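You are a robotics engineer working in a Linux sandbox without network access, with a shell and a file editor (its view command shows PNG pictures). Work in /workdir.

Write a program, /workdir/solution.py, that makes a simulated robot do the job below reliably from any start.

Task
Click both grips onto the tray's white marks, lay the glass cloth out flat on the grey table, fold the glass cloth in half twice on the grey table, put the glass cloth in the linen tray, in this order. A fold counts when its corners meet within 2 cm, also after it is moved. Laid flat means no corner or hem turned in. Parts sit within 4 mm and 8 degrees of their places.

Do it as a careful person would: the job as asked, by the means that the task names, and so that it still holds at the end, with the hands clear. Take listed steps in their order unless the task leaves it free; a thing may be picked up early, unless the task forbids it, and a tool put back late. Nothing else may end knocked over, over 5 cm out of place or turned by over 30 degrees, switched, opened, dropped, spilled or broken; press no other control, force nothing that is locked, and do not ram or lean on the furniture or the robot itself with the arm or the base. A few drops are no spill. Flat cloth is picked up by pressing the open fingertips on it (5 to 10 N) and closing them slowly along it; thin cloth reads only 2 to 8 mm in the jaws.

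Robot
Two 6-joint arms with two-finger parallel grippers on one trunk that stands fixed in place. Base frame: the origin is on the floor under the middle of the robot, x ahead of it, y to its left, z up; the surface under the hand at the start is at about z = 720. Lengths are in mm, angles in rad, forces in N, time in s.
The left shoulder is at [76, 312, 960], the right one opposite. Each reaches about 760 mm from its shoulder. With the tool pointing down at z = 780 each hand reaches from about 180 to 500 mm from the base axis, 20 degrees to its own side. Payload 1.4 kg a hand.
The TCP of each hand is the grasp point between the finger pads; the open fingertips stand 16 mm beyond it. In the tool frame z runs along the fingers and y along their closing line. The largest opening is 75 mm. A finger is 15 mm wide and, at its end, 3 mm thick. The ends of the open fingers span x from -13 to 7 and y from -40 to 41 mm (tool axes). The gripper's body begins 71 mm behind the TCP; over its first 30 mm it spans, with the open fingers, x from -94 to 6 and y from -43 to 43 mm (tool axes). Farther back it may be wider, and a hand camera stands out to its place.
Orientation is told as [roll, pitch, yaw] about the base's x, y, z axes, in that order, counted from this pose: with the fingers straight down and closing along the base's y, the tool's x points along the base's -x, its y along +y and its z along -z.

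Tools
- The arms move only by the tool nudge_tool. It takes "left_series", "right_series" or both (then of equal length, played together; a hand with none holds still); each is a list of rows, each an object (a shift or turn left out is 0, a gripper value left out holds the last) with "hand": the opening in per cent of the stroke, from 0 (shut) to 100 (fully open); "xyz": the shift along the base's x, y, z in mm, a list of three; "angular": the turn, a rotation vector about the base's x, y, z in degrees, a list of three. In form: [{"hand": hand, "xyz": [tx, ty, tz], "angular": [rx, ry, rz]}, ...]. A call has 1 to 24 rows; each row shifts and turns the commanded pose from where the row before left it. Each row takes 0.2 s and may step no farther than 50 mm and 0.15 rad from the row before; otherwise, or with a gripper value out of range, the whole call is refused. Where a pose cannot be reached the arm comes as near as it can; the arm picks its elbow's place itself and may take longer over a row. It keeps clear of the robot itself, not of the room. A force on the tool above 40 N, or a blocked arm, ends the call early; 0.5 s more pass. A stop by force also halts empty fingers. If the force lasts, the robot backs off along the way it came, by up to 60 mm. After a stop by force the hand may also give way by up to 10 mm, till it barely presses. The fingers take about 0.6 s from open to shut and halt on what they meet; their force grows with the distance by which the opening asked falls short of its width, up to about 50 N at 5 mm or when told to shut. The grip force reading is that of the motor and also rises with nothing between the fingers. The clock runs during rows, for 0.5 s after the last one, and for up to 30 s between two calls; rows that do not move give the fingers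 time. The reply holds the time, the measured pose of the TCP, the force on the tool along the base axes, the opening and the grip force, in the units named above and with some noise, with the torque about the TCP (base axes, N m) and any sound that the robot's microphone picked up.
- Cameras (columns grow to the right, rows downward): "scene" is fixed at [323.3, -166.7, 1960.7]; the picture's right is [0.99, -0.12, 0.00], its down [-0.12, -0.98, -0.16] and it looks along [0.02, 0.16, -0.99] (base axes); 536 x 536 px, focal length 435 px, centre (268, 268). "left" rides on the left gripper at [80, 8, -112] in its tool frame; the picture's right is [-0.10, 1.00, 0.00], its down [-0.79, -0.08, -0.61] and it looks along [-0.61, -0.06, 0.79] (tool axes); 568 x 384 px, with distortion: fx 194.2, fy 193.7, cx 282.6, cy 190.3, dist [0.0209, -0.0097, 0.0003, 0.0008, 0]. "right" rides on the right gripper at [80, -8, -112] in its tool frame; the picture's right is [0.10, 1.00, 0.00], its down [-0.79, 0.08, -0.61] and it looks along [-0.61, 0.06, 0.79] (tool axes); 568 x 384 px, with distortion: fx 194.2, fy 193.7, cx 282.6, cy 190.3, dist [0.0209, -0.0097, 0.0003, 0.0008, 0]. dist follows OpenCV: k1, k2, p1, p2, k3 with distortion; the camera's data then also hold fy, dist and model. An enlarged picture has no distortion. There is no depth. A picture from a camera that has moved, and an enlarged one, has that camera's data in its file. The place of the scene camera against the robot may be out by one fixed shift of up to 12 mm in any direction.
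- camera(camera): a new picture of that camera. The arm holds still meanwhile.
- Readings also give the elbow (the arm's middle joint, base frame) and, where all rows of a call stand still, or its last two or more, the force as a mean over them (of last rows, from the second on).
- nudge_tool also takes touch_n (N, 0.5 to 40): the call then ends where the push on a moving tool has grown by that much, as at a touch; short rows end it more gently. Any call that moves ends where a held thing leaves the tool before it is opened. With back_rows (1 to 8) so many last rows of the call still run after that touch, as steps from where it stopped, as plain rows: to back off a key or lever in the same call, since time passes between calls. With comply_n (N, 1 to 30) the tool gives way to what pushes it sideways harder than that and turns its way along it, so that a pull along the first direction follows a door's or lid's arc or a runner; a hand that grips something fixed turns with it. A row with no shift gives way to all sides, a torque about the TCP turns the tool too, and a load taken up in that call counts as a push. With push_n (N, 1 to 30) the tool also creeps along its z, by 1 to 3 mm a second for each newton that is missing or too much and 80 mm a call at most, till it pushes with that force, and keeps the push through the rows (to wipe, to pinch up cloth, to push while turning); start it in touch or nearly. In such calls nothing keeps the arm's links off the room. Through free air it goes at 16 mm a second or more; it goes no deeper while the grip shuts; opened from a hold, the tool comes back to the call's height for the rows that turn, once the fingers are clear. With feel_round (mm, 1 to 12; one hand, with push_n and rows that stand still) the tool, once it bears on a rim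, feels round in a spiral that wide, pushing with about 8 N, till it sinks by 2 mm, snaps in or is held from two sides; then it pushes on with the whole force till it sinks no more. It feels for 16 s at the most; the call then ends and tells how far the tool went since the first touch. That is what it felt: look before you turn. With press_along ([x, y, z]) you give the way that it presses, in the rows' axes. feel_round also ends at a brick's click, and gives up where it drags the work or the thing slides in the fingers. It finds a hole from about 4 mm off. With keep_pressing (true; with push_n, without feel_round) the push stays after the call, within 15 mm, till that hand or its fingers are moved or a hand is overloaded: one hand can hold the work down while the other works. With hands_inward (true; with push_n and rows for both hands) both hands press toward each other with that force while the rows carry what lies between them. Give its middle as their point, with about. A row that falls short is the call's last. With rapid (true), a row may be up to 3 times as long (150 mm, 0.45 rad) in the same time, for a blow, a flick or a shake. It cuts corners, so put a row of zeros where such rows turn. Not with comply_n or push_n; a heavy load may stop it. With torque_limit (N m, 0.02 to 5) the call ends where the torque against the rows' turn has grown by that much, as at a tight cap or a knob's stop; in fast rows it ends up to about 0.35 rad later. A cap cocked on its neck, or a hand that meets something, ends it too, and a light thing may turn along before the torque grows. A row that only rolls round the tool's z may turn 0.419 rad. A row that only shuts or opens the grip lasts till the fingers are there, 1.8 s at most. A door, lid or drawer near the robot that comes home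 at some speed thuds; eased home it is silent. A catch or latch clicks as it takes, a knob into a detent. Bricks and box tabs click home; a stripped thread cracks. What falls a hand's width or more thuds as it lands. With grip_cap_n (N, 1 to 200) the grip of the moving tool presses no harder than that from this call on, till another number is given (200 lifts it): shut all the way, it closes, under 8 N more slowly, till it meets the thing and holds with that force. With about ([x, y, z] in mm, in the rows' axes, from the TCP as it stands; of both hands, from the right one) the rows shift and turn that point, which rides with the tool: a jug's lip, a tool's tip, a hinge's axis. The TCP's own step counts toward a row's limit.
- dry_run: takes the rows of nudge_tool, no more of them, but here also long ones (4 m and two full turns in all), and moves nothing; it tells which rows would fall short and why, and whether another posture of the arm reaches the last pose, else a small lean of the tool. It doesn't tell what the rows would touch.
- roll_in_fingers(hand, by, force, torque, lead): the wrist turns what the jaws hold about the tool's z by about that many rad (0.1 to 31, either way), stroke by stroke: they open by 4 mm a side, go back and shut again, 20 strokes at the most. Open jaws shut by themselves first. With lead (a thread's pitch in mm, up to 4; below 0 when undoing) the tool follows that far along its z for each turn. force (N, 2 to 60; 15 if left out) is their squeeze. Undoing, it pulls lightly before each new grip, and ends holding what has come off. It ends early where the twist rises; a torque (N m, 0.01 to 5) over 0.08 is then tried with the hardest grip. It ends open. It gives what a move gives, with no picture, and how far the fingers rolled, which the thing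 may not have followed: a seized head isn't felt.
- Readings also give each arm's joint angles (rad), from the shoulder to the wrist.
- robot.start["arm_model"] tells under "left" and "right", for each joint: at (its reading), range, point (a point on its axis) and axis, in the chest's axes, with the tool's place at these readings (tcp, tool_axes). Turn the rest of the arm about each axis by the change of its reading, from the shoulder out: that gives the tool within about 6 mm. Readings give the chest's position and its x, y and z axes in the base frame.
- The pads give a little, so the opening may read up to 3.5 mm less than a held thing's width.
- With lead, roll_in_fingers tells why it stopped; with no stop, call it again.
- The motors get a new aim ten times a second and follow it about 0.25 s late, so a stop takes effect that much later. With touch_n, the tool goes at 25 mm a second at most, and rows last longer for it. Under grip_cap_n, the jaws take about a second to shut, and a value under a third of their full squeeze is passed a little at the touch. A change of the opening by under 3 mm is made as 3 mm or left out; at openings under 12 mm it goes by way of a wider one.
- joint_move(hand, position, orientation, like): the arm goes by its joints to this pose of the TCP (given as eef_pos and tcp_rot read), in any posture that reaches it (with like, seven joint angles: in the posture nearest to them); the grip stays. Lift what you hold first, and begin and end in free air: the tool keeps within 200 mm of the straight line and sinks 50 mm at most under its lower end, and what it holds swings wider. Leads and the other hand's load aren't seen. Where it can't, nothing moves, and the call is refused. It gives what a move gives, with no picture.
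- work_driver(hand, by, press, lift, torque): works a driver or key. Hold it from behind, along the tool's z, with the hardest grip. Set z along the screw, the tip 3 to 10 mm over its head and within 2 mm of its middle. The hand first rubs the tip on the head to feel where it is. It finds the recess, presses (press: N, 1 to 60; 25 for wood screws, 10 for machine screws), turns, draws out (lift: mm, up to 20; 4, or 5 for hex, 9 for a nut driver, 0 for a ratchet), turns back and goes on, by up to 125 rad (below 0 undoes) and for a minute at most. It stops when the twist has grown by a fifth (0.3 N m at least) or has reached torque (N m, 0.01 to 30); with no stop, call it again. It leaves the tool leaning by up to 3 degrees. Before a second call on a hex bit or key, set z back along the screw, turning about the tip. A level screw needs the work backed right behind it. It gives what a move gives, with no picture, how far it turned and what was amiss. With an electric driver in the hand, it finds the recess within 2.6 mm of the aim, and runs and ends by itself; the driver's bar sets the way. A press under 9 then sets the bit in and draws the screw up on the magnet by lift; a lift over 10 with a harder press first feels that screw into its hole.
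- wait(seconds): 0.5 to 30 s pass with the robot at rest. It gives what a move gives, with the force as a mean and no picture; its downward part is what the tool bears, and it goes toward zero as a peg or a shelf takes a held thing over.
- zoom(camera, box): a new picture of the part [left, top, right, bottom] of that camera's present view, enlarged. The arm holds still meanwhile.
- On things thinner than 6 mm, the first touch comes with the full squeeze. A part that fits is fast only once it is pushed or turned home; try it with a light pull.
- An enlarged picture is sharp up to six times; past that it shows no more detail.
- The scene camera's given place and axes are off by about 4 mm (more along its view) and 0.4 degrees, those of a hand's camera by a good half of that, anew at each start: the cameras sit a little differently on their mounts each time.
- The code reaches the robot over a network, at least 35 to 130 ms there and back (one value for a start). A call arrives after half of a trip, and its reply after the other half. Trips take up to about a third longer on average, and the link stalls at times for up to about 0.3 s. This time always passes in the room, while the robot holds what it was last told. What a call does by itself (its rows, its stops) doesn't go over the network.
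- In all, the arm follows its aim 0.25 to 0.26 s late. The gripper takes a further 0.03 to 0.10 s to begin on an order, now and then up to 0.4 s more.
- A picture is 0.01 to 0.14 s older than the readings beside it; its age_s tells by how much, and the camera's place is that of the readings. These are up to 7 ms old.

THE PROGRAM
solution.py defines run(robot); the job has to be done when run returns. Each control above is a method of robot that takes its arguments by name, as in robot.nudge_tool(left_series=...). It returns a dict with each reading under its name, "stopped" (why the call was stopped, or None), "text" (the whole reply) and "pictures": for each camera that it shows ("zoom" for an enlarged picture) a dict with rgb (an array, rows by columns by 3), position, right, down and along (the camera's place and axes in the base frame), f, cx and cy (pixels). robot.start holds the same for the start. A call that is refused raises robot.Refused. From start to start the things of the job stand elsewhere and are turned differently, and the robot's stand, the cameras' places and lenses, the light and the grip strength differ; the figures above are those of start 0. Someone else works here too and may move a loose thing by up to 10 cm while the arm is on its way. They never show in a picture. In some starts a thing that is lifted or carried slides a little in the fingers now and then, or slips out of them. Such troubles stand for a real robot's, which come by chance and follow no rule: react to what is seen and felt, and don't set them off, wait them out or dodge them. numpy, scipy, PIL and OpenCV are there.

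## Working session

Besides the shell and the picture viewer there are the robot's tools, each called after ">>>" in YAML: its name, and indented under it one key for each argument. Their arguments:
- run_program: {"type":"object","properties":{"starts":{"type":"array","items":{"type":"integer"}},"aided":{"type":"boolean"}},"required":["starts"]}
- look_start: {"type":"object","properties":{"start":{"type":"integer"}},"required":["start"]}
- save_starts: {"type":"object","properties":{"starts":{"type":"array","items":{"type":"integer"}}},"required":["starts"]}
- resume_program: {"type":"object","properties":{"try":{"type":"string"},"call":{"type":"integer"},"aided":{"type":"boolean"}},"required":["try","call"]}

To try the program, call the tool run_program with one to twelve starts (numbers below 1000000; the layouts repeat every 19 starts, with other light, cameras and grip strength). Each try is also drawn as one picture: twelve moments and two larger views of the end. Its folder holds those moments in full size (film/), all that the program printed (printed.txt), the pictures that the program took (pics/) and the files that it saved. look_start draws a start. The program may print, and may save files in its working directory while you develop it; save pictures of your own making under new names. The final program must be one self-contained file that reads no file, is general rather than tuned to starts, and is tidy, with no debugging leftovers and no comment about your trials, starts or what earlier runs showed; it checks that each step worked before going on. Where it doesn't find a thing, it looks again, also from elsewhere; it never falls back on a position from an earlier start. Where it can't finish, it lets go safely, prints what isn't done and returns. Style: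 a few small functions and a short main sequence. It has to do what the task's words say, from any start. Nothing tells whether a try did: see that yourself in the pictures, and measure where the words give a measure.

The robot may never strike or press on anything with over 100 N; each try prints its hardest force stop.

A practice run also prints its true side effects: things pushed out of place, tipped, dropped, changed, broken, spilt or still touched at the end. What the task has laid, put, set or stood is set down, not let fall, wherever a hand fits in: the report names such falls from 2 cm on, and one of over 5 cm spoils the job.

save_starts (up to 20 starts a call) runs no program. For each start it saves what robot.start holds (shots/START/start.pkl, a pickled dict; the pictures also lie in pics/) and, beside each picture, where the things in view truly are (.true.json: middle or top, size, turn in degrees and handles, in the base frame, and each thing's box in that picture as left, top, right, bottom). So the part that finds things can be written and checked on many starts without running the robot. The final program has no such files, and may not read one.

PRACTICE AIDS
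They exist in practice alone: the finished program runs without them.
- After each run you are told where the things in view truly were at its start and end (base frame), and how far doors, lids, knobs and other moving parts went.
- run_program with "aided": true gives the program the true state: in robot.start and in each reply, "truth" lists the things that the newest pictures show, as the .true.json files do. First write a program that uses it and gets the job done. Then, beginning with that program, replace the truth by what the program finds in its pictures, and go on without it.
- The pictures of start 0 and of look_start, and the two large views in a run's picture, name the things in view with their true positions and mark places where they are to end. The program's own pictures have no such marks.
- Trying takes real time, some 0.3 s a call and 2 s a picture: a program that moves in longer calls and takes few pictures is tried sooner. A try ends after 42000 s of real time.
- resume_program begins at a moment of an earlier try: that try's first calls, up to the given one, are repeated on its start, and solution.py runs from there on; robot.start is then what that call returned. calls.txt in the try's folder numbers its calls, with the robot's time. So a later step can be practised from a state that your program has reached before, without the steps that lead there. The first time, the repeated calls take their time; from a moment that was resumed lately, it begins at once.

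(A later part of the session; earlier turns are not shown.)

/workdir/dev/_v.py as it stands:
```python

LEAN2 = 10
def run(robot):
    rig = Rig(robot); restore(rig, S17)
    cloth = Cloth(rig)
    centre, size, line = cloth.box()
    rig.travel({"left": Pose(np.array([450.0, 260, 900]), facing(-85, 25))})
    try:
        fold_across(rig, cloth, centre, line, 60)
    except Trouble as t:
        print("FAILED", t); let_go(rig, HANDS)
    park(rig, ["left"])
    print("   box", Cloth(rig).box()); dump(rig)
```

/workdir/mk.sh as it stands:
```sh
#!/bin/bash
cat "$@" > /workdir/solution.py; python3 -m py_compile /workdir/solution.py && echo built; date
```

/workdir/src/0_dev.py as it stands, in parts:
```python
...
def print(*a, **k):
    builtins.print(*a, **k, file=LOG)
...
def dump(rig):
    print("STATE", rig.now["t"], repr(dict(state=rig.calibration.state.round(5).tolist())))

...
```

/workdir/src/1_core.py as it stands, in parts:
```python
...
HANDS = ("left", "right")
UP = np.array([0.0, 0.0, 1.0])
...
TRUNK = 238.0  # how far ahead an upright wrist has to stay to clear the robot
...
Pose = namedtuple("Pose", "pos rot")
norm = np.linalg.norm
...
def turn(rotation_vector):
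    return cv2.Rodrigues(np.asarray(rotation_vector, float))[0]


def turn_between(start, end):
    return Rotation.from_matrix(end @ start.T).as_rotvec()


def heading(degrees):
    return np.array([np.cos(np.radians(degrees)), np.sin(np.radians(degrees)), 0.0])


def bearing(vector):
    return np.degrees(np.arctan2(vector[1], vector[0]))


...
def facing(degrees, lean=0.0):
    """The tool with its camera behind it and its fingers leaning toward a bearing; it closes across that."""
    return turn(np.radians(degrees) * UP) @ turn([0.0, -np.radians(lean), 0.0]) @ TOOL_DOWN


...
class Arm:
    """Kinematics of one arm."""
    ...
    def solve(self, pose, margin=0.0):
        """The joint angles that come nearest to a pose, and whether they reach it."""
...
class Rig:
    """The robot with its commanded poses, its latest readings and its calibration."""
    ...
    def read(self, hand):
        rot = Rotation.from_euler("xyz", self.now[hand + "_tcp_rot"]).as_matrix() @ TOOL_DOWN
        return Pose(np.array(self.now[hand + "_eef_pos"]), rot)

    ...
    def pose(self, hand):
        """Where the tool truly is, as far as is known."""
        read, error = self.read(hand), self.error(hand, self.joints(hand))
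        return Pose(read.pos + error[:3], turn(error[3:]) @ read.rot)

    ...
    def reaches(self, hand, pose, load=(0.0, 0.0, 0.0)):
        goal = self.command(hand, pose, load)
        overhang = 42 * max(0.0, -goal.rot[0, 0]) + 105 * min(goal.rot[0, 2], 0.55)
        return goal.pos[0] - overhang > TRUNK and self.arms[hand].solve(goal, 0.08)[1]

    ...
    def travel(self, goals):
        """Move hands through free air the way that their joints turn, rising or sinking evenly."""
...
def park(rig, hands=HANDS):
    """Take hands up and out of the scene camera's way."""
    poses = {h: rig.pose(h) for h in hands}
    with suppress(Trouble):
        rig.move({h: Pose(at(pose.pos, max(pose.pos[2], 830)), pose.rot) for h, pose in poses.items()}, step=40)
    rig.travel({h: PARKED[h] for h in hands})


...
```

```bash
cd /workdir && cat src/3_tray.py; cat src/2_vision.py; cat lg.sh b.sh v.sh
```

```text
# ---------------------------------------------------------------- the tray and its grips

FLOOR, RIM, WALL = TABLE + 5, TABLE + 40, 4.0
GRIP_LENGTH, GRIP_WIDTH, GRIP_HEIGHT = 80.0, 14.0, 22.0
SLOT = 12.0  # how far a grip goes down over the rim
GRASP = 20.0  # from a held grip's foot up to the TCP
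CARRY = RIM + GRASP + 9
NEAR, FAR = -1, 1


class Tray(namedtuple("Tray", "centre yaw bare")):
    """The tray's place, and the sides whose white marks are in view."""

    HALF = np.array([165.0, 125.0])

    def point(self, along, across, z):
        return at(self.centre, z) + along * heading(self.yaw) + across * heading(self.yaw + 90)

    def local(self, places):
        return (places - at(self.centre, 0)) @ np.c_[heading(self.yaw), heading(self.yaw + 90)]

    def mark(self, side):
        return self.point(side * (self.HALF[0] - WALL / 2), 0, RIM)

    def level_under(self, place):
        """The height at which a grip's foot stands there."""
        beyond = (np.abs(self.local(place)) - self.HALF).max()
        return FLOOR if beyond < -8 else TABLE if beyond > 6 else RIM - SLOT + 2

    def outline(self, view):
        """The yellow silhouette: the rim where a wall is seen from within, else the wall's shaded foot, and the marks' ends."""
        radius, points, tangents = 20.0, [], []
        for quarter, signs in enumerate(((1, 1), (-1, 1), (-1, -1), (1, -1))):
            hub, start = self.point(*(self.HALF - radius) * signs, 0), self.yaw + 90 * quarter
            steps = [(angle, 0.0) for angle in range(0, 90, 6)] + [(90, run) for run in np.arange(0, 2 * (self.HALF[quarter % 2] - radius), 2.0)]
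            points += [hub + radius * heading(start + angle) + run * heading(start + 180) for angle, run in steps]
            tangents += [heading(start + angle + 90) for angle, _ in steps]
        points, tangents = np.array(points), np.array(tangents)
        points[:, 2] = np.where(np.cross(tangents, view.centre - points)[:, 2] > 0, RIM - 1, TABLE + 9)
        yellow = np.abs(self.local(points)[:, 1]) > GRIP_LENGTH / 2 + 6
        pieces = [(points[yellow], tangents[yellow])]
        for side in self.bare:
            for end in (-1, 1):
                over = np.array([self.point(side * (self.HALF[0] - min(run, WALL)), end * GRIP_LENGTH / 2, RIM - max(run - WALL, 0)) for run in range(14)])
                pieces.append((over[:-1], -side * end * np.diff(over, axis=0)))
        return [np.vstack(part) for part in zip(*pieces)]


def find_tray(rig, bare=()):
    points = grid(at((450, 250), RIM), 400, step=4)
    yellow = biggest(ndimage.binary_opening(rig.look(points[100, 100], 400).sample(points, yellowness) > 0, iterations=2))
    if yellow.sum() * 16 < 2 * Tray.HALF.prod():
        raise Trouble("the tray is not in sight")
    centre, size, angle = cv2.minAreaRect(points[yellow][:, :2].astype(np.float32))
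    rough = np.r_[centre, wrap(angle + 90 * (size[0] < size[1]), 180)]
    view = rig.look(centre, 210)

    def tray(change):
        return Tray(rough[:2] + change[:2], rough[2] + change[2], tuple(bare))

    change = align(*borders(yellowness(view.image)), lambda c: drawn(view, *tray(c).outline(view)), np.diag([15.0, 15.0, 5.0]) ** 2)[0]
    print("   tray", tray(change).centre, round(tray(change).yaw, 2), [(t["centre"], t["yaw"] + 90) for t in true_things(rig, "linen tray") if "centre" in t])  # DEV
    return tray(change)


def find_grips(view, centre, half):
    """The middles and bearings of dark bars of a grip's size."""
    points = grid(centre, half, step=0.5)
    dark = view.sample(points, darkness)
    labels, count = ndimage.label(ndimage.binary_opening(dark > 0, iterations=7))
    found = []
    for label in range(1, count + 1):
        blob = points[labels == label]
        spreads, axes = np.linalg.eigh(np.cov(blob[:, :2].T))
        width, length = np.sqrt(12 * np.abs(spreads))
        if 10 < width < 32 and 68 < length < 100 and len(blob) / 4 > 0.85 * width * length and np.percentile(dark[labels == label], 85) > 0.12:
            print("      grip", blob.mean(0), round(width, 1), round(length, 1), round(bearing(axes[:, 1]), 1), round(np.percentile(dark[labels == label], 85), 2))  # DEV
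            found.append((blob.mean(0), bearing(axes[:, 1])))
    return found


def astride(rig, place, line):
    """The left tool upright at a place, set to close across a line."""
    poses = [Pose(place, facing(wrap(line + 90, 180) - 90 + half)) for half in (0, 180)]
    poses = [pose for pose in poses if rig.reaches("left", pose) and rig.reaches("left", raised(pose, 30))]
    if not poses:
        raise Trouble("a place on the tray is out of reach")
    return min(poses, key=lambda pose: abs(rig.arms["left"].solve(pose)[0][5]) + 0.2 * norm(turn_between(pose.rot, rig.pose("left").rot)))


def holds_grip(rig):
    return abs(rig.width("left") - GRIP_WIDTH + 1) < 2.5


def grasp(rig, goal):
    """Come down astride a grip and shut the fingers on it."""
    rig.jaws(["left"], 34)
    rig.settle({"left": raised(goal, 26)}, within=2)
    rig.settle({"left": goal}, within=2, tries=1)
    rig.jaws(["left"], 0)
    if not holds_grip(rig):
        raise Trouble("the fingers did not get the grip")


def pick_grip(rig, tray, centre, line):
    """Take a grip by its middle and lift it just over the rim's height."""
    foot = tray.level_under(centre)
    goal = astride(rig, at(centre, foot + GRASP), line)
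    rig.jaws(["left"], 60)
    for height in (100, 55):
        rig.travel({"left": raised(goal, height)})
        view = rig.locate("left", tray.outline, yellowness)
    seen = [grip for grip in find_grips(view, at(centre, foot + GRIP_HEIGHT / 2), 70) if norm((grip[0] - centre)[:2]) < 20]
    if not seen:
        raise Trouble("the grip is no longer there")
    centre, line = seen[0]
    goal = Pose(at(centre, foot + GRASP), turn(np.radians(wrap(line - bearing(goal.rot[:, 0]), 180)) * UP) @ goal.rot)
    grasp(rig, goal)
    rig.move({"left": Pose(at(centre, CARRY), goal.rot)}, step=20)


def held_middle(view, pose):
    """How far the middle of the held grip lies from the TCP, judged by its sides and its end under the camera."""
    line = bearing(-pose.rot[:, 0])
    top = grid(pose.pos - 27 * heading(line) + (GRIP_HEIGHT - GRASP - 1) * UP, (6, 16), line, 0.25)
    dark = biggest(view.sample(top, darkness) > 0)
    if abs(dark.mean() * 32 - GRIP_WIDTH) > 4:
        raise Trouble("the grip does not lie straight in the fingers")
    across = (top[dark].mean(0) - pose.pos) @ heading(line + 90)
    foot = grid(pose.pos - 40 * heading(line) + across * heading(line + 90) - GRASP * UP, (25, 16), line, 0.25)
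    ends = np.where(biggest(view.sample(foot, darkness) > 0), (foot - pose.pos) @ heading(line), 0.0).min(0)
    along = np.sort(ends)[12] + GRIP_LENGTH / 2
    print("      held", round(along, 1), round(across, 1), "width", round(dark.mean() * 32, 1))  # DEV
    return along * heading(line) + across * heading(line + 90)


def mark_middle(view, tray, side, line):
    """The middle of a white mark, judged by its end under the camera."""
    colours = view.sample(grid(tray.mark(side) - GRIP_LENGTH / 2 * heading(line) - UP, (15, 0.5), line, 0.25)).mean(1)
    whiteness = colours[:, 2] / (colours[:, 1] + 1)
    bare, white = np.median(whiteness[:12]), np.median(whiteness[-12:])
    print("      mark", round(15 - 30 * np.mean(whiteness > (bare + white) / 2), 1), round(bare, 2), round(white, 2))  # DEV
    if white - bare < 0.15:
        raise Trouble("the white mark is not in sight")
    return tray.mark(side) + (15 - 30 * np.mean(whiteness > (bare + white) / 2)) * heading(line)


def line_up(rig, tray, side):
    """Bring the held grip over a mark; gives the pose in which it would sit home."""
    over = astride(rig, at(tray.mark(side), CARRY), tray.yaw + 90)
    rig.travel({"left": Pose(over.pos - 45 * side * heading(tray.yaw), over.rot)})
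    view, along = rig.locate("left", tray.outline, yellowness), -over.rot[:, 0]
    seat = mark_middle(view, tray, side, bearing(along)) - held_middle(view, rig.pose("left")) + (GRASP - SLOT) * UP
    rig.settle({"left": Pose(seat + (SLOT + 7) * UP, over.rot)}, within=2.5)
    before = rig.pose("left").pos
    rig.locate("left", tray._replace(bare=[other for other in tray.bare if other != side]).outline, yellowness)
    return Pose(seat + along * (along @ (rig.pose("left").pos - before)), over.rot)


def slot_on(rig, seat):
    """Lower the held grip over the rim; where it lands on the rim's top, try a little to each side."""
    for offset in (0, 1.4, -1.4, 2.8, -2.8):
        goal = Pose(seat.pos + offset * seat.rot[:, 1], seat.rot)
        rig.settle({"left": raised(goal, SLOT + 4)}, within=0.8)
        rig.glance("left"); true_grips(rig, "over")  # DEV
        for force in (2, 9):
            rig.press({"left": raised(goal, 5)}, force)
            print(f"      in {offset} {force}", rig.pose('left').pos - goal.pos)  # DEV
            if rig.pose("left").pos[2] < seat.pos[2] + 0.6 * SLOT:
                return goal
    raise Trouble("the grip would not go over the rim")


def press_home(rig, seat, clicks):
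    """Press till the grip snaps, which it does only right on its mark."""
    for offset in (0, 2.5, -2.5, 5, -5):
        goal = Pose(seat.pos + offset * seat.rot[:, 0], seat.rot)
        if rig.clicks == clicks:
            rig.settle({"left": raised(goal, 5)}, within=1.2, tries=3)
        with suppress(Trouble):
            for force in (9, 16, 22, 27):
                if rig.clicks == clicks:
                    rig.press({"left": goal}, force)
                    print(f"      press {offset} {force}", rig.pose('left').pos - goal.pos, rig.now["left_contact_force"][2])  # DEV


def fit_grip(rig, tray, side):
    """Take the nearest loose grip and click it on; one that will not go on is stood back in the tray."""
    grips = find_grips(rig.look(tray.centre, 270), at(tray.centre, FLOOR + GRIP_HEIGHT / 2), 260)
    loose = [grip for grip in grips if all(norm(grip[0] - tray.mark(done)) > 45 for done in (NEAR, FAR) if done not in tray.bare)]
    if not loose:
        raise Trouble("no loose grip is in sight")
    pick_grip(rig, tray, *min(loose, key=lambda grip: (tray.level_under(grip[0]) == TABLE, norm(grip[0] - tray.mark(side)))))
    clicks, why = rig.clicks, "the grip did not snap on"
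    try:
        press_home(rig, slot_on(rig, line_up(rig, tray, side)), clicks)
    except Trouble as trouble:
        why = str(trouble)
    if rig.clicks == clicks:
        if holds_grip(rig):
            places = at(rig.pose("left").pos, CARRY), tray.point(0, 0, CARRY), tray.point(0, 0, FLOOR + GRASP)
            rig.move({"left": [Pose(place, rig.pose("left").rot) for place in places]}, step=15)
        raise Trouble(why)


def slide_tray(rig, tray, vector):
    """Slide the tray by its near grip."""
    goal = astride(rig, tray.mark(NEAR) + (GRASP - SLOT) * UP, tray.yaw + 90)
    rig.travel({"left": raised(goal, 50)})
    rig.locate("left", tray.outline, yellowness)
    grasp(rig, goal)
    rig.settle({"left": Pose(goal.pos + vector, goal.rot)}, within=4, tries=2)


def pull_needed(rig, tray):
    """How far the tray has to come nearer for its far mark to be within easy reach."""
    for pull in range(0, 200, 5):
        with suppress(Trouble):
            astride(rig, at(tray.mark(FAR), CARRY) + (25 - pull) * heading(0), tray.yaw + 90)
            return pull
    raise Trouble("the tray is out of reach")


def fit_grips(rig):
    """Click on the near grip and then the far one; for that one the tray is drawn within reach, and put back."""
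    bare, pulled = [NEAR, FAR], 0.0
    for _ in range(12):
        try:
            tray = find_tray(rig, bare)
            true_grips(rig)  # DEV
            pull = pull_needed(rig, tray) if bare == [FAR] else 0 if bare else -pulled
            if abs(pull) > 12:
                slide_tray(rig, tray, -pull * heading(0))
                pulled += pull
            elif bare:
                fit_grip(rig, tray, bare[0])
                bare.pop(0)
            else:
                return
        except Trouble as trouble:
            print(f"Looking again: {trouble}.")
        let_go(rig, ["left"])
    raise Trouble("the grips would not go on")

# ---------------------------------------------------------------- pictures

class View:
    """A picture, freed of distortion and colour cast, with its camera."""

    def __init__(self, picture):
        self.centre = np.array(picture["position"], float)
        self.axes = np.array([picture["right"], picture["down"], picture["along"]], float).T
        self.focal = np.array([picture["f"], picture.get("fy", picture["f"])])
        self.middle = np.array([picture["cx"], picture["cy"]]) - 0.5
        rgb = picture["rgb"]
        if "dist" in picture:
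            lens = np.array([[self.focal[0], 0, self.middle[0]], [0, self.focal[1], self.middle[1]], [0, 0, 1]])
            rgb = cv2.undistort(rgb, lens, np.array(picture["dist"], float))
        image = cv2.GaussianBlur(rgb.astype(np.float32), (0, 0), 0.7)
        some = image.reshape(-1, 3)[::5]
        grey = some[(np.ptp(some, axis=1) < 0.22 * some.max(1)) & (some.max(1) > 70)]
        cast = np.median(grey / grey.mean(1, keepdims=True), axis=0) if len(grey) > 200 else np.ones(3)
        self.image = (image / cast).astype(np.float32)
        self.scored = {None: self.image}

    def moved(self, pivot, change):
        """The same picture with its camera shifted, and turned about a pivot."""
        view, spin = copy.copy(self), turn(change[3:])
        view.centre, view.axes = pivot + change[:3] + spin @ (self.centre - pivot), spin @ self.axes
        return view

    def pixels(self, points):
        local = (np.asarray(points, float) - self.centre) @ self.axes
        return local[..., :2] / np.maximum(local[..., 2:], 1.0) * self.focal + self.middle

    def sample(self, points, score=None):
        """The picture's colours, or a score of them, at a two-dimensional array of points."""
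        where = self.pixels(points).astype(np.float32)
        if score not in self.scored:
            self.scored[score] = score(self.image)
        return cv2.remap(self.scored[score], where[..., 0], where[..., 1], cv2.INTER_LINEAR)


def grid(centre, half, degrees=0.0, step=1.0):
    """Level points round a centre, out to half[0] along a bearing and half[1] across it."""
    along, across = (np.arange(-reach, reach + step / 2, step) for reach in np.broadcast_to(half, 2))
    return centre + along[:, None, None] * heading(degrees) + across[None, :, None] * heading(degrees + 90)


def greenness(image):
    return (image[..., 1] - image[..., 0]) / (image[..., 1] + image[..., 0] + 20) - 0.09


def lightness(image):
    return image.mean(-1)


def saturation(image):
    return (image[..., 1] - image[..., 2]) / (image[..., 1] + image[..., 2] + 20)


def yellow_hue(image):
    red, green, blue = np.moveaxis(image, -1, 0)
    return np.minimum(saturation(image) - 0.07, (0.4 * (green - blue) - np.abs(red - 1.08 * green)) / (green + 20))


def tray_colour(image):
    colours = image[yellow_hue(image) > 0]
    if len(colours) < 500:
        raise Trouble("the tray is not in sight")
    return np.median(colours[colours[:, 1] > 0.75 * np.percentile(colours[:, 1], 95)], axis=0)


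def yellowness(image):
    _, green, blue = tray_colour(image)
    return np.minimum(2 * yellow_hue(image), 0.4 * ((image[..., 1] - image[..., 2]) / (green - blue) - 0.4))


def darkness(image):
    return np.minimum(0.58 - image[..., 1] / tray_colour(image)[1], 0.32 - saturation(image))


def biggest(mask):
    labels, count = ndimage.label(mask)
    return labels == 1 + np.argmax(np.bincount(labels.ravel())[1:]) if count else mask


def borders(score):
    """Where a score changes sign: places as (column, row), and unit normals that point uphill."""
    inside = score > 0
    rows, cols = np.nonzero(inside & ~ndimage.binary_erosion(inside, border_value=1))
    slopes = np.gradient(cv2.GaussianBlur(np.tanh(12 * score), (0, 0), 1.5))
    normals = np.c_[slopes[1][rows, cols], slopes[0][rows, cols]]
    normals /= norm(normals, axis=1, keepdims=True) + 1e-9
    return np.c_[cols, rows] - 0.45 * normals, normals


def clear_of_fingers(view, pose, width, places):
    """Which places of a hand's picture are neither at its margin nor at the gripper."""
    tip = view.pixels(pose.pos + TIP * pose.rot[:, 2])
    across, below = (places - tip).T
    inside = (places > 5).all(1) & (places < np.array(view.image.shape[1::-1]) - 6).all(1)
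    return inside & ((below < -8) | (np.abs(across) > 0.72 * width + 20 + 1.05 * below))


def drawn(view, points, tangents):
    """An anticlockwise outline as a view shows it: places and inward normals."""
    places = view.pixels(points)
    along = view.pixels(points + tangents) - places
    return places, np.c_[along[:, 1], -along[:, 0]] / (norm(along, axis=1, keepdims=True) + 1e-9)


def align(places, normals, draw, prior, blur=1.0):
    """Fit draw(change) -> (places, normals) to seen borders: the change, its covariance, the number that fit."""
    root = np.linalg.cholesky(prior)
    guess = np.zeros(len(root))
    for gate in (40, 28, 20, 14, 10, 7, 5, 4, 3, 2.5, 2, 2):
        model, front = draw(root @ guess)
        weight = 2.0 * gate + 4
        far, near = cKDTree(np.c_[model, weight * front]).query(np.c_[places, weight * normals])
        miss = ((places - model[near]) * front[near]).sum(1)
        trust = (far < 1.5 * gate + 4) / (1 + (2.5 * miss / gate) ** 2) ** 2 / (blur * (1.0 + gate)) ** 2
        slopes = np.array([((draw(root @ guess + 0.01 * way)[0] - model)[near] * front[near]).sum(1) * 100 for way in root.T])
        certainty = (slopes * trust) @ slopes.T + np.eye(len(root))
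        guess += np.linalg.solve(certainty, (slopes * trust) @ miss - guess)
    return root @ guess, root @ np.linalg.solve(certainty, root.T), int(((np.abs(miss) < 1.5) & (far < 7)).sum())

#!/bin/bash
for r in runs/$1_*; do echo == $r; grep -v "locate\|STATE\|   tray\|$2XXX" $r/log.txt | sed 's/01,12,23,30,02,13://; s/TRUE cloth/T/' | cut -c1-${W:-210}; done
#!/bin/bash
./mk.sh src/1_core.py src/0_dev.py src/2_vision.py src/3_tray.py src/4_see.py src/5_cloth.py "$@"
#!/bin/bash
sed "s/ARGS/$2/" dev/$1.py > dev/_v.py; ./b.sh dev/_v.py | head -1
```

```bash
cd /workdir && tail -30 runs/031_start0/calls.txt; grep STATE runs/031_start{0,9,17}/log.txt; ls runs/031_start0 runs/031_start0/film
```

```text
41 64.2 s camera
42 65.8 s nudge_tool
43 66.7 s nudge_tool
44 67.7 s nudge_tool
45 69.9 s nudge_tool
46 76.7 s nudge_tool
47 78.7 s nudge_tool
48 84.2 s nudge_tool
49 85.0 s nudge_tool
50 85.8 s nudge_tool
51 86.6 s nudge_tool
52 87.5 s nudge_tool
53 88.3 s nudge_tool
54 93.8 s nudge_tool
55 95.0 s nudge_tool
56 95.8 s nudge_tool
57 97.2 s nudge_tool
58 98.7 s nudge_tool
59 99.7 s nudge_tool
60 103.2 s nudge_tool
61 103.3 s zoom
62 103.5 s zoom
63 106.7 s nudge_tool
64 110.3 s nudge_tool
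65 111.2 s nudge_tool
66 112.0 s nudge_tool
67 112.8 s nudge_tool
68 116.5 s nudge_tool
69 116.6 s zoom
70 116.8 s zoom
runs/031_start0/log.txt:STATE 21.1 {'state': [0.00689, -0.00404, -0.00713, 0.03469, -0.01203, -0.05227, -0.00091, 0.00323, 0.00249, 0.02232, 0.03771, -0.03328, 2.75096, -3.23293, 0.3904]}
runs/031_start0/log.txt:STATE 54.3 {'state': [0.00689, -0.00404, -0.00713, 0.03469, -0.01203, -0.05227, -0.00091, 0.00323, 0.00249, 0.02232, 0.03771, -0.03328, 2.75096, -3.23293, 0.3904]}
runs/031_start0/log.txt:STATE 103.2 {'state': [0.00689, -0.00404, -0.00713, 0.03469, -0.01203, -0.05227, -0.00091, 0.00323, 0.00249, 0.02232, 0.03771, -0.03328, 2.75096, -3.23293, 0.3904]}
runs/031_start0/log.txt:STATE 116.5 {'state': [0.00689, -0.00404, -0.00713, 0.03469, -0.01203, -0.05227, -0.00091, 0.00323, 0.00249, 0.02232, 0.03771, -0.03328, 2.75096, -3.23293, 0.3904]}
runs/031_start9/log.txt:STATE 21.3 {'state': [0.01133, -0.00254, 0.00293, 0.01339, -0.02272, 0.02784, -0.00551, 0.00347, -0.00515, 0.04974, 0.01699, -0.02762, -1.61899, 5.63935, 0.21074]}
runs/031_start9/log.txt:STATE 49.3 {'state': [0.01133, -0.00254, 0.00293, 0.01339, -0.02272, 0.02784, -0.00551, 0.00347, -0.00515, 0.04974, 0.01699, -0.02762, -1.61899, 5.63935, 0.21074]}
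runs/031_start9/log.txt:STATE 100.7 {'state': [0.01133, -0.00254, 0.00293, 0.01339, -0.02272, 0.02784, -0.00551, 0.00347, -0.00515, 0.04974, 0.01699, -0.02762, -1.61899, 5.63935, 0.21074]}
runs/031_start9/log.txt:STATE 107.3 {'state': [0.01133, -0.00254, 0.00293, 0.01339, -0.02272, 0.02784, -0.00551, 0.00347, -0.00515, 0.04974, 0.01699, -0.02762, -1.61899, 5.63935, 0.21074]}
runs/031_start17/log.txt:STATE 20.9 {'state': [0.00038, -0.00282, -0.00323, -0.06381, -0.01329, 0.07439, -0.00961, -0.00132, -0.00182, -0.00823, 0.01173, 0.00875, 0.0765, -8.49927, -0.13416]}
runs/031_start17/log.txt:STATE 56.0 {'state': [0.00038, -0.00282, -0.00323, -0.06381, -0.01329, 0.07439, -0.00961, -0.00132, -0.00182, -0.00823, 0.01173, 0.00875, 0.0765, -8.49927, -0.13416]}
runs/031_start17/log.txt:STATE 104.0 {'state': [0.00038, -0.00282, -0.00323, -0.06381, -0.01329, 0.07439, -0.00961, -0.00132, -0.00182, -0.00823, 0.01173, 0.00875, 0.0765, -8.49927, -0.13416]}
runs/031_start17/log.txt:STATE 116.3 {'state': [0.00038, -0.00282, -0.00323, -0.06381, -0.01329, 0.07439, -0.00961, -0.00132, -0.00182, -0.00823, 0.01173, 0.00875, 0.0765, -8.49927, -0.13416]}
runs/031_start0:
calls.txt
d001_loc_left.png
d002_loc_left.png
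d003_loc_right.png
d004_loc_right.png
d005_cloth.png
d006_cloth.png
d007_cloth.png
d008_cloth.png
film
film.png
log.txt
pics
printed.txt
solution.py

runs/031_start0/film:
00_0s.png
01_14s.png
02_21s.png
03_36s.png
04_42s.png
05_54s.png
06_63s.png
07_77s.png
08_84s.png
09_100s.png
10_107s.png
11_117s.png
```

```bash
cd /workdir; cat dev/k3.py; ls dev; grep -l dry_run dev/*.py; python3 -c "
import pickle,numpy as np
s=pickle.load(open('shots/0/start.pkl','rb'))
for k,v in s['arm_model']['left'].items(): print(k,v)
"
```

```text
import pickle
exec("".join(open("/workdir/src/"+f).read() for f in ("1_core.py","2_vision.py")))
S=pickle.load(open('shots/9/start.pkl','rb'))
arms={h:Arm(S["arm_model"][h],np.array(S["chest position"])) for h in HANDS}
def ok(h,p,lean,roll): return arms[h].solve(Pose(np.array(p,float),turn([np.radians(roll),0,0])@facing(0,lean)),0.06)[1]
for h,x in (("left",335),("right",635)):
  for z in (740,850,970):
    for y in (-250,-190,-100,0,60):
        out=[]
        for roll in (-30,-15,0,15,30):
            L=[l for l in range(0,90,5) if ok(h,(x,y,z),l,roll)]
            out.append(f"{roll}: {L[0]}-{L[-1]}" if L else f"{roll}: -")
        print(h,z,y," | ".join(out))
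_v.py
act.py
c1.py
c2.py
c3.py
c4.py
c5.py
c6.py
c7.py
e1.py
e2.py
e3.py
e4.py
e5.py
e6.py
fitcal.py
fitcal2.py
g1.py
g2.py
k1.py
k2.py
k3.py
lib.py
p1.py
p2.py
p3.py
s1.py
s2.py
s3.py
s4.py
t1.py
t2.py
t3.py
v1.py
v2.py
vis.py
dev/k2.py
at [-0.63687, 0.42324, 0.0, 1.45281, 1.25786, 1.58284, -0.636]
range [[-2.58309, 3.01942], [-1.53589, 2.05949], [0.0, 0.0], [0.03491, 3.05433], [-1.53589, 1.53589], [0.03491, 3.10669], [-2.05949, 2.05949]]
point [[60.0, 300.0, -40.9], [76.1, 311.9, 0.0], [76.1, 311.9, 0.0], [163.3, 376.4, 240.7], [365.6, 526.0, 224.3], [397.8, 549.9, 150.6], [366.0, 526.9, 115.0]]
axis [[0.0, 0.0, -1.0], [-0.5947, 0.804, 0.0], [0.0, 0.0, 0.0], [-0.5947, 0.804, 0.0], [-0.5947, 0.804, 0.0], [0.8039, 0.5947, 0.0077], [0.001, -0.0142, 0.9999]]
slides [False, False, False, False, False, False, False]
tcp [321.9, 528.7, -16.0]
tool_axes [[-1.0, -0.0009, 0.001], [-0.0009, 0.9999, 0.0142], [-0.001, 0.0142, -0.9999]]
```

View /workdir/runs/031_start0/film.png

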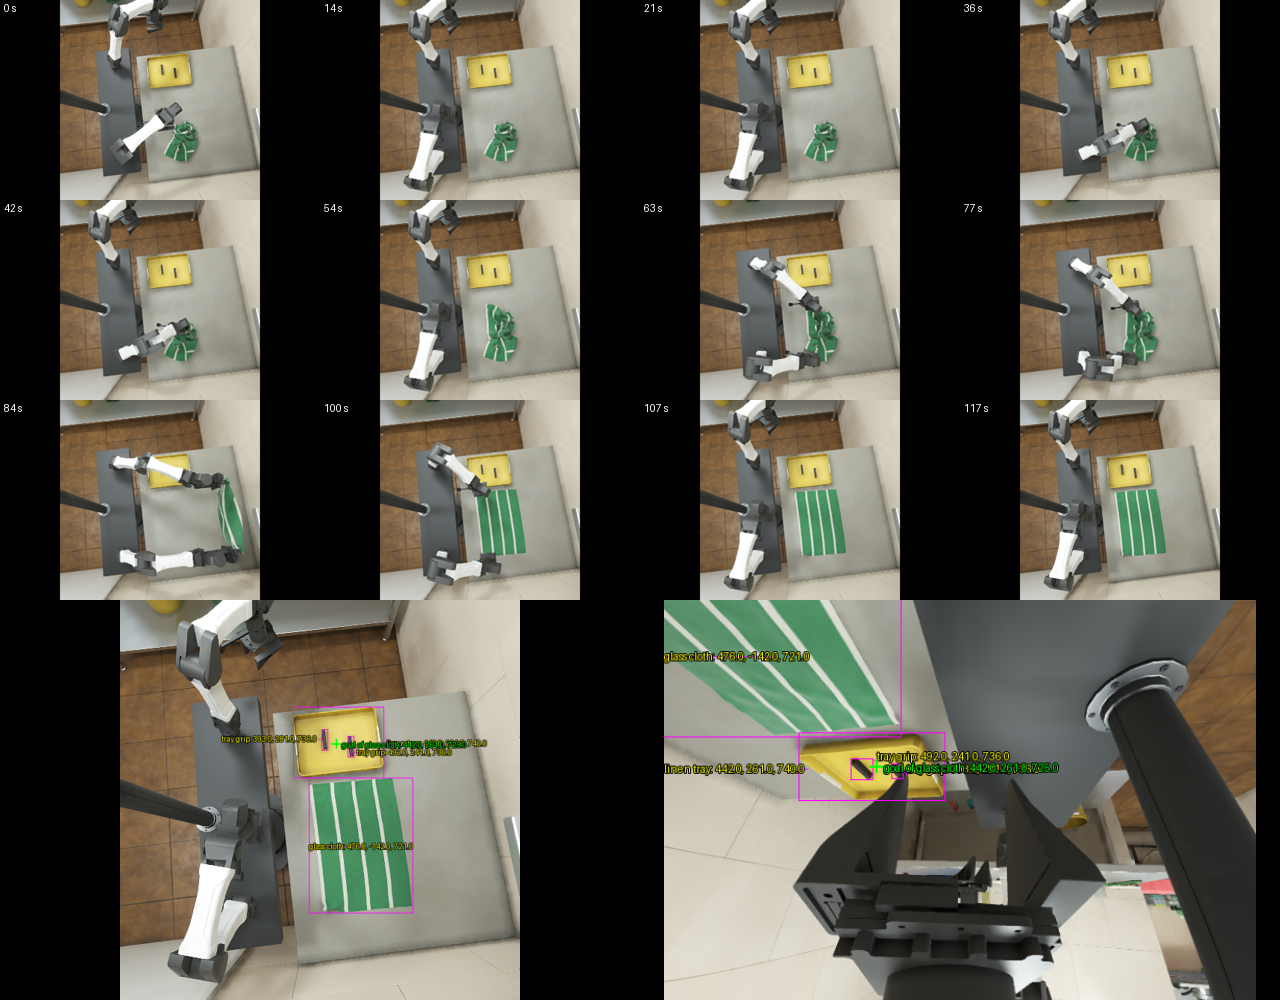

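```bash
cd /workdir && cat dev/k2.py
```

```text
def run(robot):
    rig = Rig(robot)
    park(rig)
    hand = "right"
    for z, y in ((725, -100), (725, -330), (790, -100)):
        for deg in (-90, -45, 0, 45, 90):
            out = []
            for lean in (-25, 0, 12, 25, 40):
                low, high = 150, 340
                for _ in range(5):
                    x = (low + high) / 2
                    goal = Pose(np.array([x, y, z], float), facing(deg, lean))
                    mid = Pose(np.array([400, y, 800.0]), facing(deg, lean))
                    rows = [{"xyz": (b.pos - a.pos).tolist(), "angular": np.degrees(turn_between(a.rot, b.rot)).tolist()} for a, b in ((rig.aim[hand], mid), (mid, goal))]
                    text = robot.dry_run(right_series=rows)["text"]
                    if "row 2" in text: low = x; why = text
                    else: high = x
                out.append(f"{lean}: {high:.0f}{'' if 'body' in why else '?'}")
            print(z, y, deg, " | ".join(out))
```

```bash
cd /workdir && cat > dev/k4.py <<'EOF'

def run(robot):
    rig = Rig(robot)
    park(rig)
    rng = np.random.default_rng(0)
    rig.travel({"left": Pose(np.array([350.0, 200, 900]), facing(-10, 20)), "right": Pose(np.array([450.0, -300, 900]), facing(0, 20))})
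    out = []
    def rows(hand, *poses):
        poses = (rig.aim[hand],) + poses
        return [{"xyz": (b.pos - a.pos).tolist(), "angular": np.degrees(turn_between(a.rot, b.rot)).tolist()} for a, b in zip(poses, poses[1:])]
    while len(out) < 500:
        z = rng.choice([740, 740, 830, 950])
        m, psi = rng.uniform(-220, -60), rng.uniform(-25, 5)
        centre = np.array([rng.uniform(460, 510), m, z])
        L = Pose(centre - 155 * heading(psi), facing(psi - rng.uniform(0, 45), rng.uniform(0, 45)))
        R = Pose(centre + 155 * heading(psi), facing(psi + rng.uniform(0, 40), rng.uniform(20, 45) + (z - 740) / 10))
        if not (rig.reaches("left", L) and rig.reaches("right", R)):
            continue
        L0 = Pose(L.pos + [20, 170, 0], L.rot)
        text = robot.dry_run(left_series=rows("left", L0, L), right_series=rows("right", R, R))["text"]
        out.append((tuple(L), tuple(R), text))
    pickle.dump(out, open("pairs.pkl", "wb"))
    for o in out[:12]: print(o[2])
EOF
./b.sh dev/k4.py
```

```text
built
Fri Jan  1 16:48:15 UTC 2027
```

>>> run_program:
  starts: [9]
  aided: true

```text
start 9: the program ran to its end; ended at 61 s after 503 calls; force stops 0; side effects: none; picture: runs/032_start9/film.png
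truly, at the start (base frame, mm): linen tray middle [505.0, 218.0, 740.0], turned -92.0 degrees; tray grip middle [456.0, 240.0, 736.0], turned -92.0 degrees; tray grip middle [555.0, 196.0, 736.0], turned -92.0 degrees; glass cloth middle [539.0, -318.0, 738.0], its own corners [[484.0, -204.0, 721.0], [626.0, -228.0, 721.0], [532.0, -350.0, 743.0], [375.0, -410.0, 722.0]], 30% lying open; grey table top [647.0, -111.0, 720.0], turned -90.0 degrees; linen tray top [505.0, 218.0, 725.0], turned -2.0 degrees
truly, at the end (base frame, mm): linen tray middle [505.0, 218.0, 740.0], turned -92.0 degrees; tray grip middle [456.0, 240.0, 736.0], turned -92.0 degrees; tray grip middle [555.0, 196.0, 736.0], turned -92.0 degrees; glass cloth middle [539.0, -318.0, 738.0], its own corners [[484.0, -204.0, 721.0], [626.0, -228.0, 721.0], [532.0, -350.0, 743.0], [375.0, -410.0, 722.0]], 30% lying open; grey table top [647.0, -111.0, 720.0], turned -90.0 degrees; linen tray top [505.0, 218.0, 725.0], turned -2.0 degrees
```

```bash
cd /workdir && head -c 2500 runs/032_start9/log.txt; cat > dev/k5.py <<'EOF'
import pickle,re,collections
exec("".join(open("/workdir/src/"+f).read() for f in ("1_core.py","2_vision.py")))
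D=pickle.load(open('runs/032_start9/pairs.pkl','rb'))
print(collections.Counter(re.sub(r"[\d.]+(?= mm| rad)","N",t)[:140] for _,_,t in D).most_common(8))
EOF
python3 dev/k5.py
```

```text
every row is in reach
every row is in reach
every row is in reach
every row is in reach
every row is in reach
left hand would fall short: row 2 (row 2: the arm would meet the other arm; short by 4.0 mm and 0.0 rad; another posture of the arm reaches the last pose)
every row is in reach
every row is in reach
every row is in reach
every row is in reach
every row is in reach
every row is in reach
[('every row is in reach', 453), ('left hand would fall short: row 2 (row 2: the arm would meet the other arm; short by N mm and N rad; another posture of the arm reaches the ', 47)]
```

```bash
cd /workdir && cat > dev/k5.py <<'EOF'
import pickle,re,collections
exec("".join(open("/workdir/src/"+f).read() for f in ("1_core.py","2_vision.py")))
D=pickle.load(open('runs/032_start9/pairs.pkl','rb'))
S=pickle.load(open('shots/9/start.pkl','rb'))
arms={h:Arm(S["arm_model"][h],np.array(S["chest position"])) for h in HANDS}
def chain(h,pose):
    a=arms[h]; joints=a.solve(pose)[0]
    rot, shift, points = np.eye(3), np.zeros(3), []
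    for axis, point, angle in zip(a.axes, a.points, joints - a.home):
        points.append(rot @ point + shift)
        step = turn(axis * angle)
        shift, rot = shift + rot @ (point - step @ point), rot @ step
    return np.array(points+[pose.pos])
def dense(P): return np.vstack([np.linspace(a,b,12) for a,b in zip(P[1:],P[2:])])
rows=[]
for L,R,t in D:
    L,R=Pose(*L),Pose(*R)
    A,B=dense(chain("left",L)),dense(chain("right",R))
    d=norm(A[:,None]-B[None],axis=2); i,j=np.unravel_index(d.argmin(),d.shape)
    s=re.search(r"short by ([\d.]+)",t)
    lean=lambda p: np.degrees(np.arccos(-p.rot[2,2])); face=lambda p: bearing(np.cross(p.rot[:,1],UP))
    rows.append((d.min(),i//12,j//12,float(s[1]) if s else 0,L.pos[0],L.pos[1],L.pos[2],face(L),lean(L),R.pos[1]-L.pos[1],face(R),lean(R)))
rows=np.array(sorted(rows))
np.set_printoptions(precision=0,linewidth=200,threshold=100000)
print(rows[:75:2].astype(int))
print(rows[rows[:,3]>0][-6:].astype(int))
EOF
python3 dev/k5.py
```

```text
[[  49    2    1   75  334 -123  830  -29    8   10    5   52]
 [  55    2    1   43  336 -104  950  -34   18    0    7   60]
 [  57    2    1   47  312 -110  830  -15    5   24   22   30]
 [  60    2    1   45  346 -112  830  -19    9   -1    6   50]
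 [  61    2    1   65  325 -168  950  -30   31   18   14   41]
 [  66    2    1   26  323 -133  950  -54   19  -57   -8   59]
 [  70    2    1   23  335 -169  950  -18   37  -34   -3   64]
 [  72    2    1   35  326 -117  830  -24    5   -9   18   50]
 [  75    2    1   19  316 -109  950  -31   23  -41   -4   65]
 [  77    2    1   20  338 -132  830  -13   10  -55   -5   50]
 [  79    2    1    9  347 -107  950   -8   24  -21   13   49]
 [  81    2    1    0  335  -86  740  -34    3   16   30   39]
 [  82    2    1   15  305 -113  830  -24    4   11   37   53]
 [  82    2    1    4  338 -119  830   -6   24   20    8   46]
 [  83    2    1   11  357  -31  950  -29    7  -67   -2   46]
 [  84    2    1   11  347 -105  830  -21    5  -67   -7   45]
 [  85    2    1   14  328  -83  740  -38    0  -46   -2   27]
 [  86    2    1    0  350  -63  740  -23    3    0   26   40]
 [  87    2    1   12  333 -167  740   -4   15  -16   -2   27]
 [  88    2    1    0  327  -34  950  -36   10  -70   -6   50]
 [  90    2    1    0  334  -69  830  -49   11  -74   -8   53]
 [  90    2    1    0  326 -176  830  -11   24    2   13   36]
 [  91    2    1    0  336  -50  950  -38    7  -88   -7   41]
 [  91    2    1    0  316  -43  950  -53    6  -66   11   53]
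 [  93    2    1    4  311 -111  950  -30   24    0   25   47]
 [  94    2    1    0  339 -128  740  -32   10  -19   -2   40]
 [  94    2    1    0  322  -46  740  -17    0  -33   -2   40]
 [  94    2    1    0  361 -145  950  -23   27 -108  -19   50]
 [  95    2    1    8  350 -177  950  -40   43   18   16   64]
 [  96    2    1    0  325 -103  830   -7   20  -37    3   53]
 [  96    2    1   22  347  -90  950   -8   33  -12   16   49]
 [  97    2    1    0  338 -102  950  -13   34  -53   -4   58]
 [  98    2    1    0  323  -89  950  -43   20   -9   25   51]
 [  98    2    1    0  353  -80  740  -36    5  -14   34   41]
 [  99    2    1    0  333 -153  740  -17   11    8   34   36]
 [  99    2    1    0  333 -167  740   -6   17  -10    0   31]
 [ 100    2    1    7  356  -15  950  -56    5 -109    1   60]
 [ 100    2    1    0  339 -147  950  -20   35  -68    0   59]]
[[ 100    2    1   22  305 -112  740  -29   19   24   31   25]
 [ 102    2    1   30  347 -140  950  -30   39   24   29   49]
 [ 103    2    1   25  349 -169  950  -16   35  -56   29   47]
 [ 108    2    1   15  339 -123  950  -13   40   16   36   62]
 [ 113    2    1    4  317 -170  950  -35   35  -79   -5   42]
 [ 124    2    1   16  356 -139  950  -33   42  -66  -11   42]]
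```

```bash
cd /workdir && cat > dev/kin.py <<'EOF'
import pickle,re,collections
exec("".join(open("/workdir/src/"+f).read() for f in ("1_core.py","2_vision.py")))
S=pickle.load(open('/workdir/shots/9/start.pkl','rb'))
arms={h:Arm(S["arm_model"][h],np.array(S["chest position"])) for h in HANDS}
def chain(h,pose):
    a=arms[h]; joints=a.solve(pose)[0]
    rot, shift, points = np.eye(3), np.zeros(3), []
    for axis, point, angle in zip(a.axes, a.points, joints - a.home):
        points.append(rot @ point + shift)
        step = turn(axis * angle)
        shift, rot = shift + rot @ (point - step @ point), rot @ step
    return np.array(points+[pose.pos])
def dense(P): return np.vstack([np.linspace(a,b,12) for a,b in zip(P[1:],P[2:])])
def gap(L,R):
    A,B=dense(chain("left",L)),dense(chain("right",R))
    return norm(A[:,None]-B[None],axis=2).min()
def ok(h,goal,margin=0.08):
    overhang = 42 * max(0.0, -goal.rot[0, 0]) + 105 * min(goal.rot[0, 2], 0.55)
    return goal.pos[0] - overhang > TRUNK and arms[h].solve(goal, margin)[1]
EOF
cat > dev/k6.py <<'EOF'
exec(open("/workdir/dev/kin.py").read())
for psi in (0,-10):
  for m in (-100,-150,-195):
    for dev in (0,-15):
        c=np.array([495+ (0 if psi==0 else 10),m,737.])
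        out=[]
        for ll in (20,27,34,41,47):
            s=""
            for dz in (0,70):
                L=Pose(c-155*heading(psi)+dz*UP,facing(psi+dev,ll))
                rl=next((l for l in (20,27,34,41,47) if ok("right",Pose(c+155*heading(psi)+dz*UP,facing(psi,l)))),None)
                R=Pose(c+155*heading(psi)+dz*UP,facing(psi,rl or 47))
                s+=f"{gap(L,R):4.0f}" if ok("left",L) else "   -"
            out.append(f"{ll}:{s}")
        print(psi,m,dev,"R",rl," | ".join(out))
EOF
python3 dev/k6.py
```

```text
0 -100 0 R 41 20:  93  86 | 27: 103  96 | 34: 113 107 | 41: 121 119 | 47: 128 122
0 -100 -15 R 41 20:  95  88 | 27: 106  99 | 34: 119 113 | 41: 132 129 | 47: 143 140
0 -150 0 R 34 20:  95  72 | 27: 108  80 | 34: 115  86 | 41: 122  89 | 47: 128  92
0 -150 -15 R 34 20: 100  75 | 27: 116  87 | 34: 128  95 | 41: 135 102 | 47: 142 109
0 -195 0 R 34 20:   -   - | 27:   -   - | 34:  77  75 | 41:  84  78 | 47:  92  82
0 -195 -15 R 34 20:   -   - | 27:  81  84 | 34:  90  89 | 41:  99  93 | 47: 106  96
-10 -100 0 R 41 20: 121 106 | 27: 134 117 | 34: 148 129 | 41: 163 142 | 47: 177 155
-10 -100 -15 R 41 20: 122 108 | 27: 137 122 | 34: 154 138 | 41: 172 156 | 47: 189 171
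-10 -150 0 R 34 20: 116  93 | 27: 127 101 | 34: 139 111 | 41: 149 119 | 47: 155 126
-10 -150 -15 R 34 20: 118  95 | 27: 131 107 | 34: 145 121 | 41: 161 136 | 47: 172 147
-10 -195 0 R 34 20: 113  89 | 27: 125  98 | 34: 134 105 | 41: 140 108 | 47: 145 112
-10 -195 -15 R 34 20: 115  91 | 27: 130 101 | 34: 143 114 | 41: 152 123 | 47: 160 131
```

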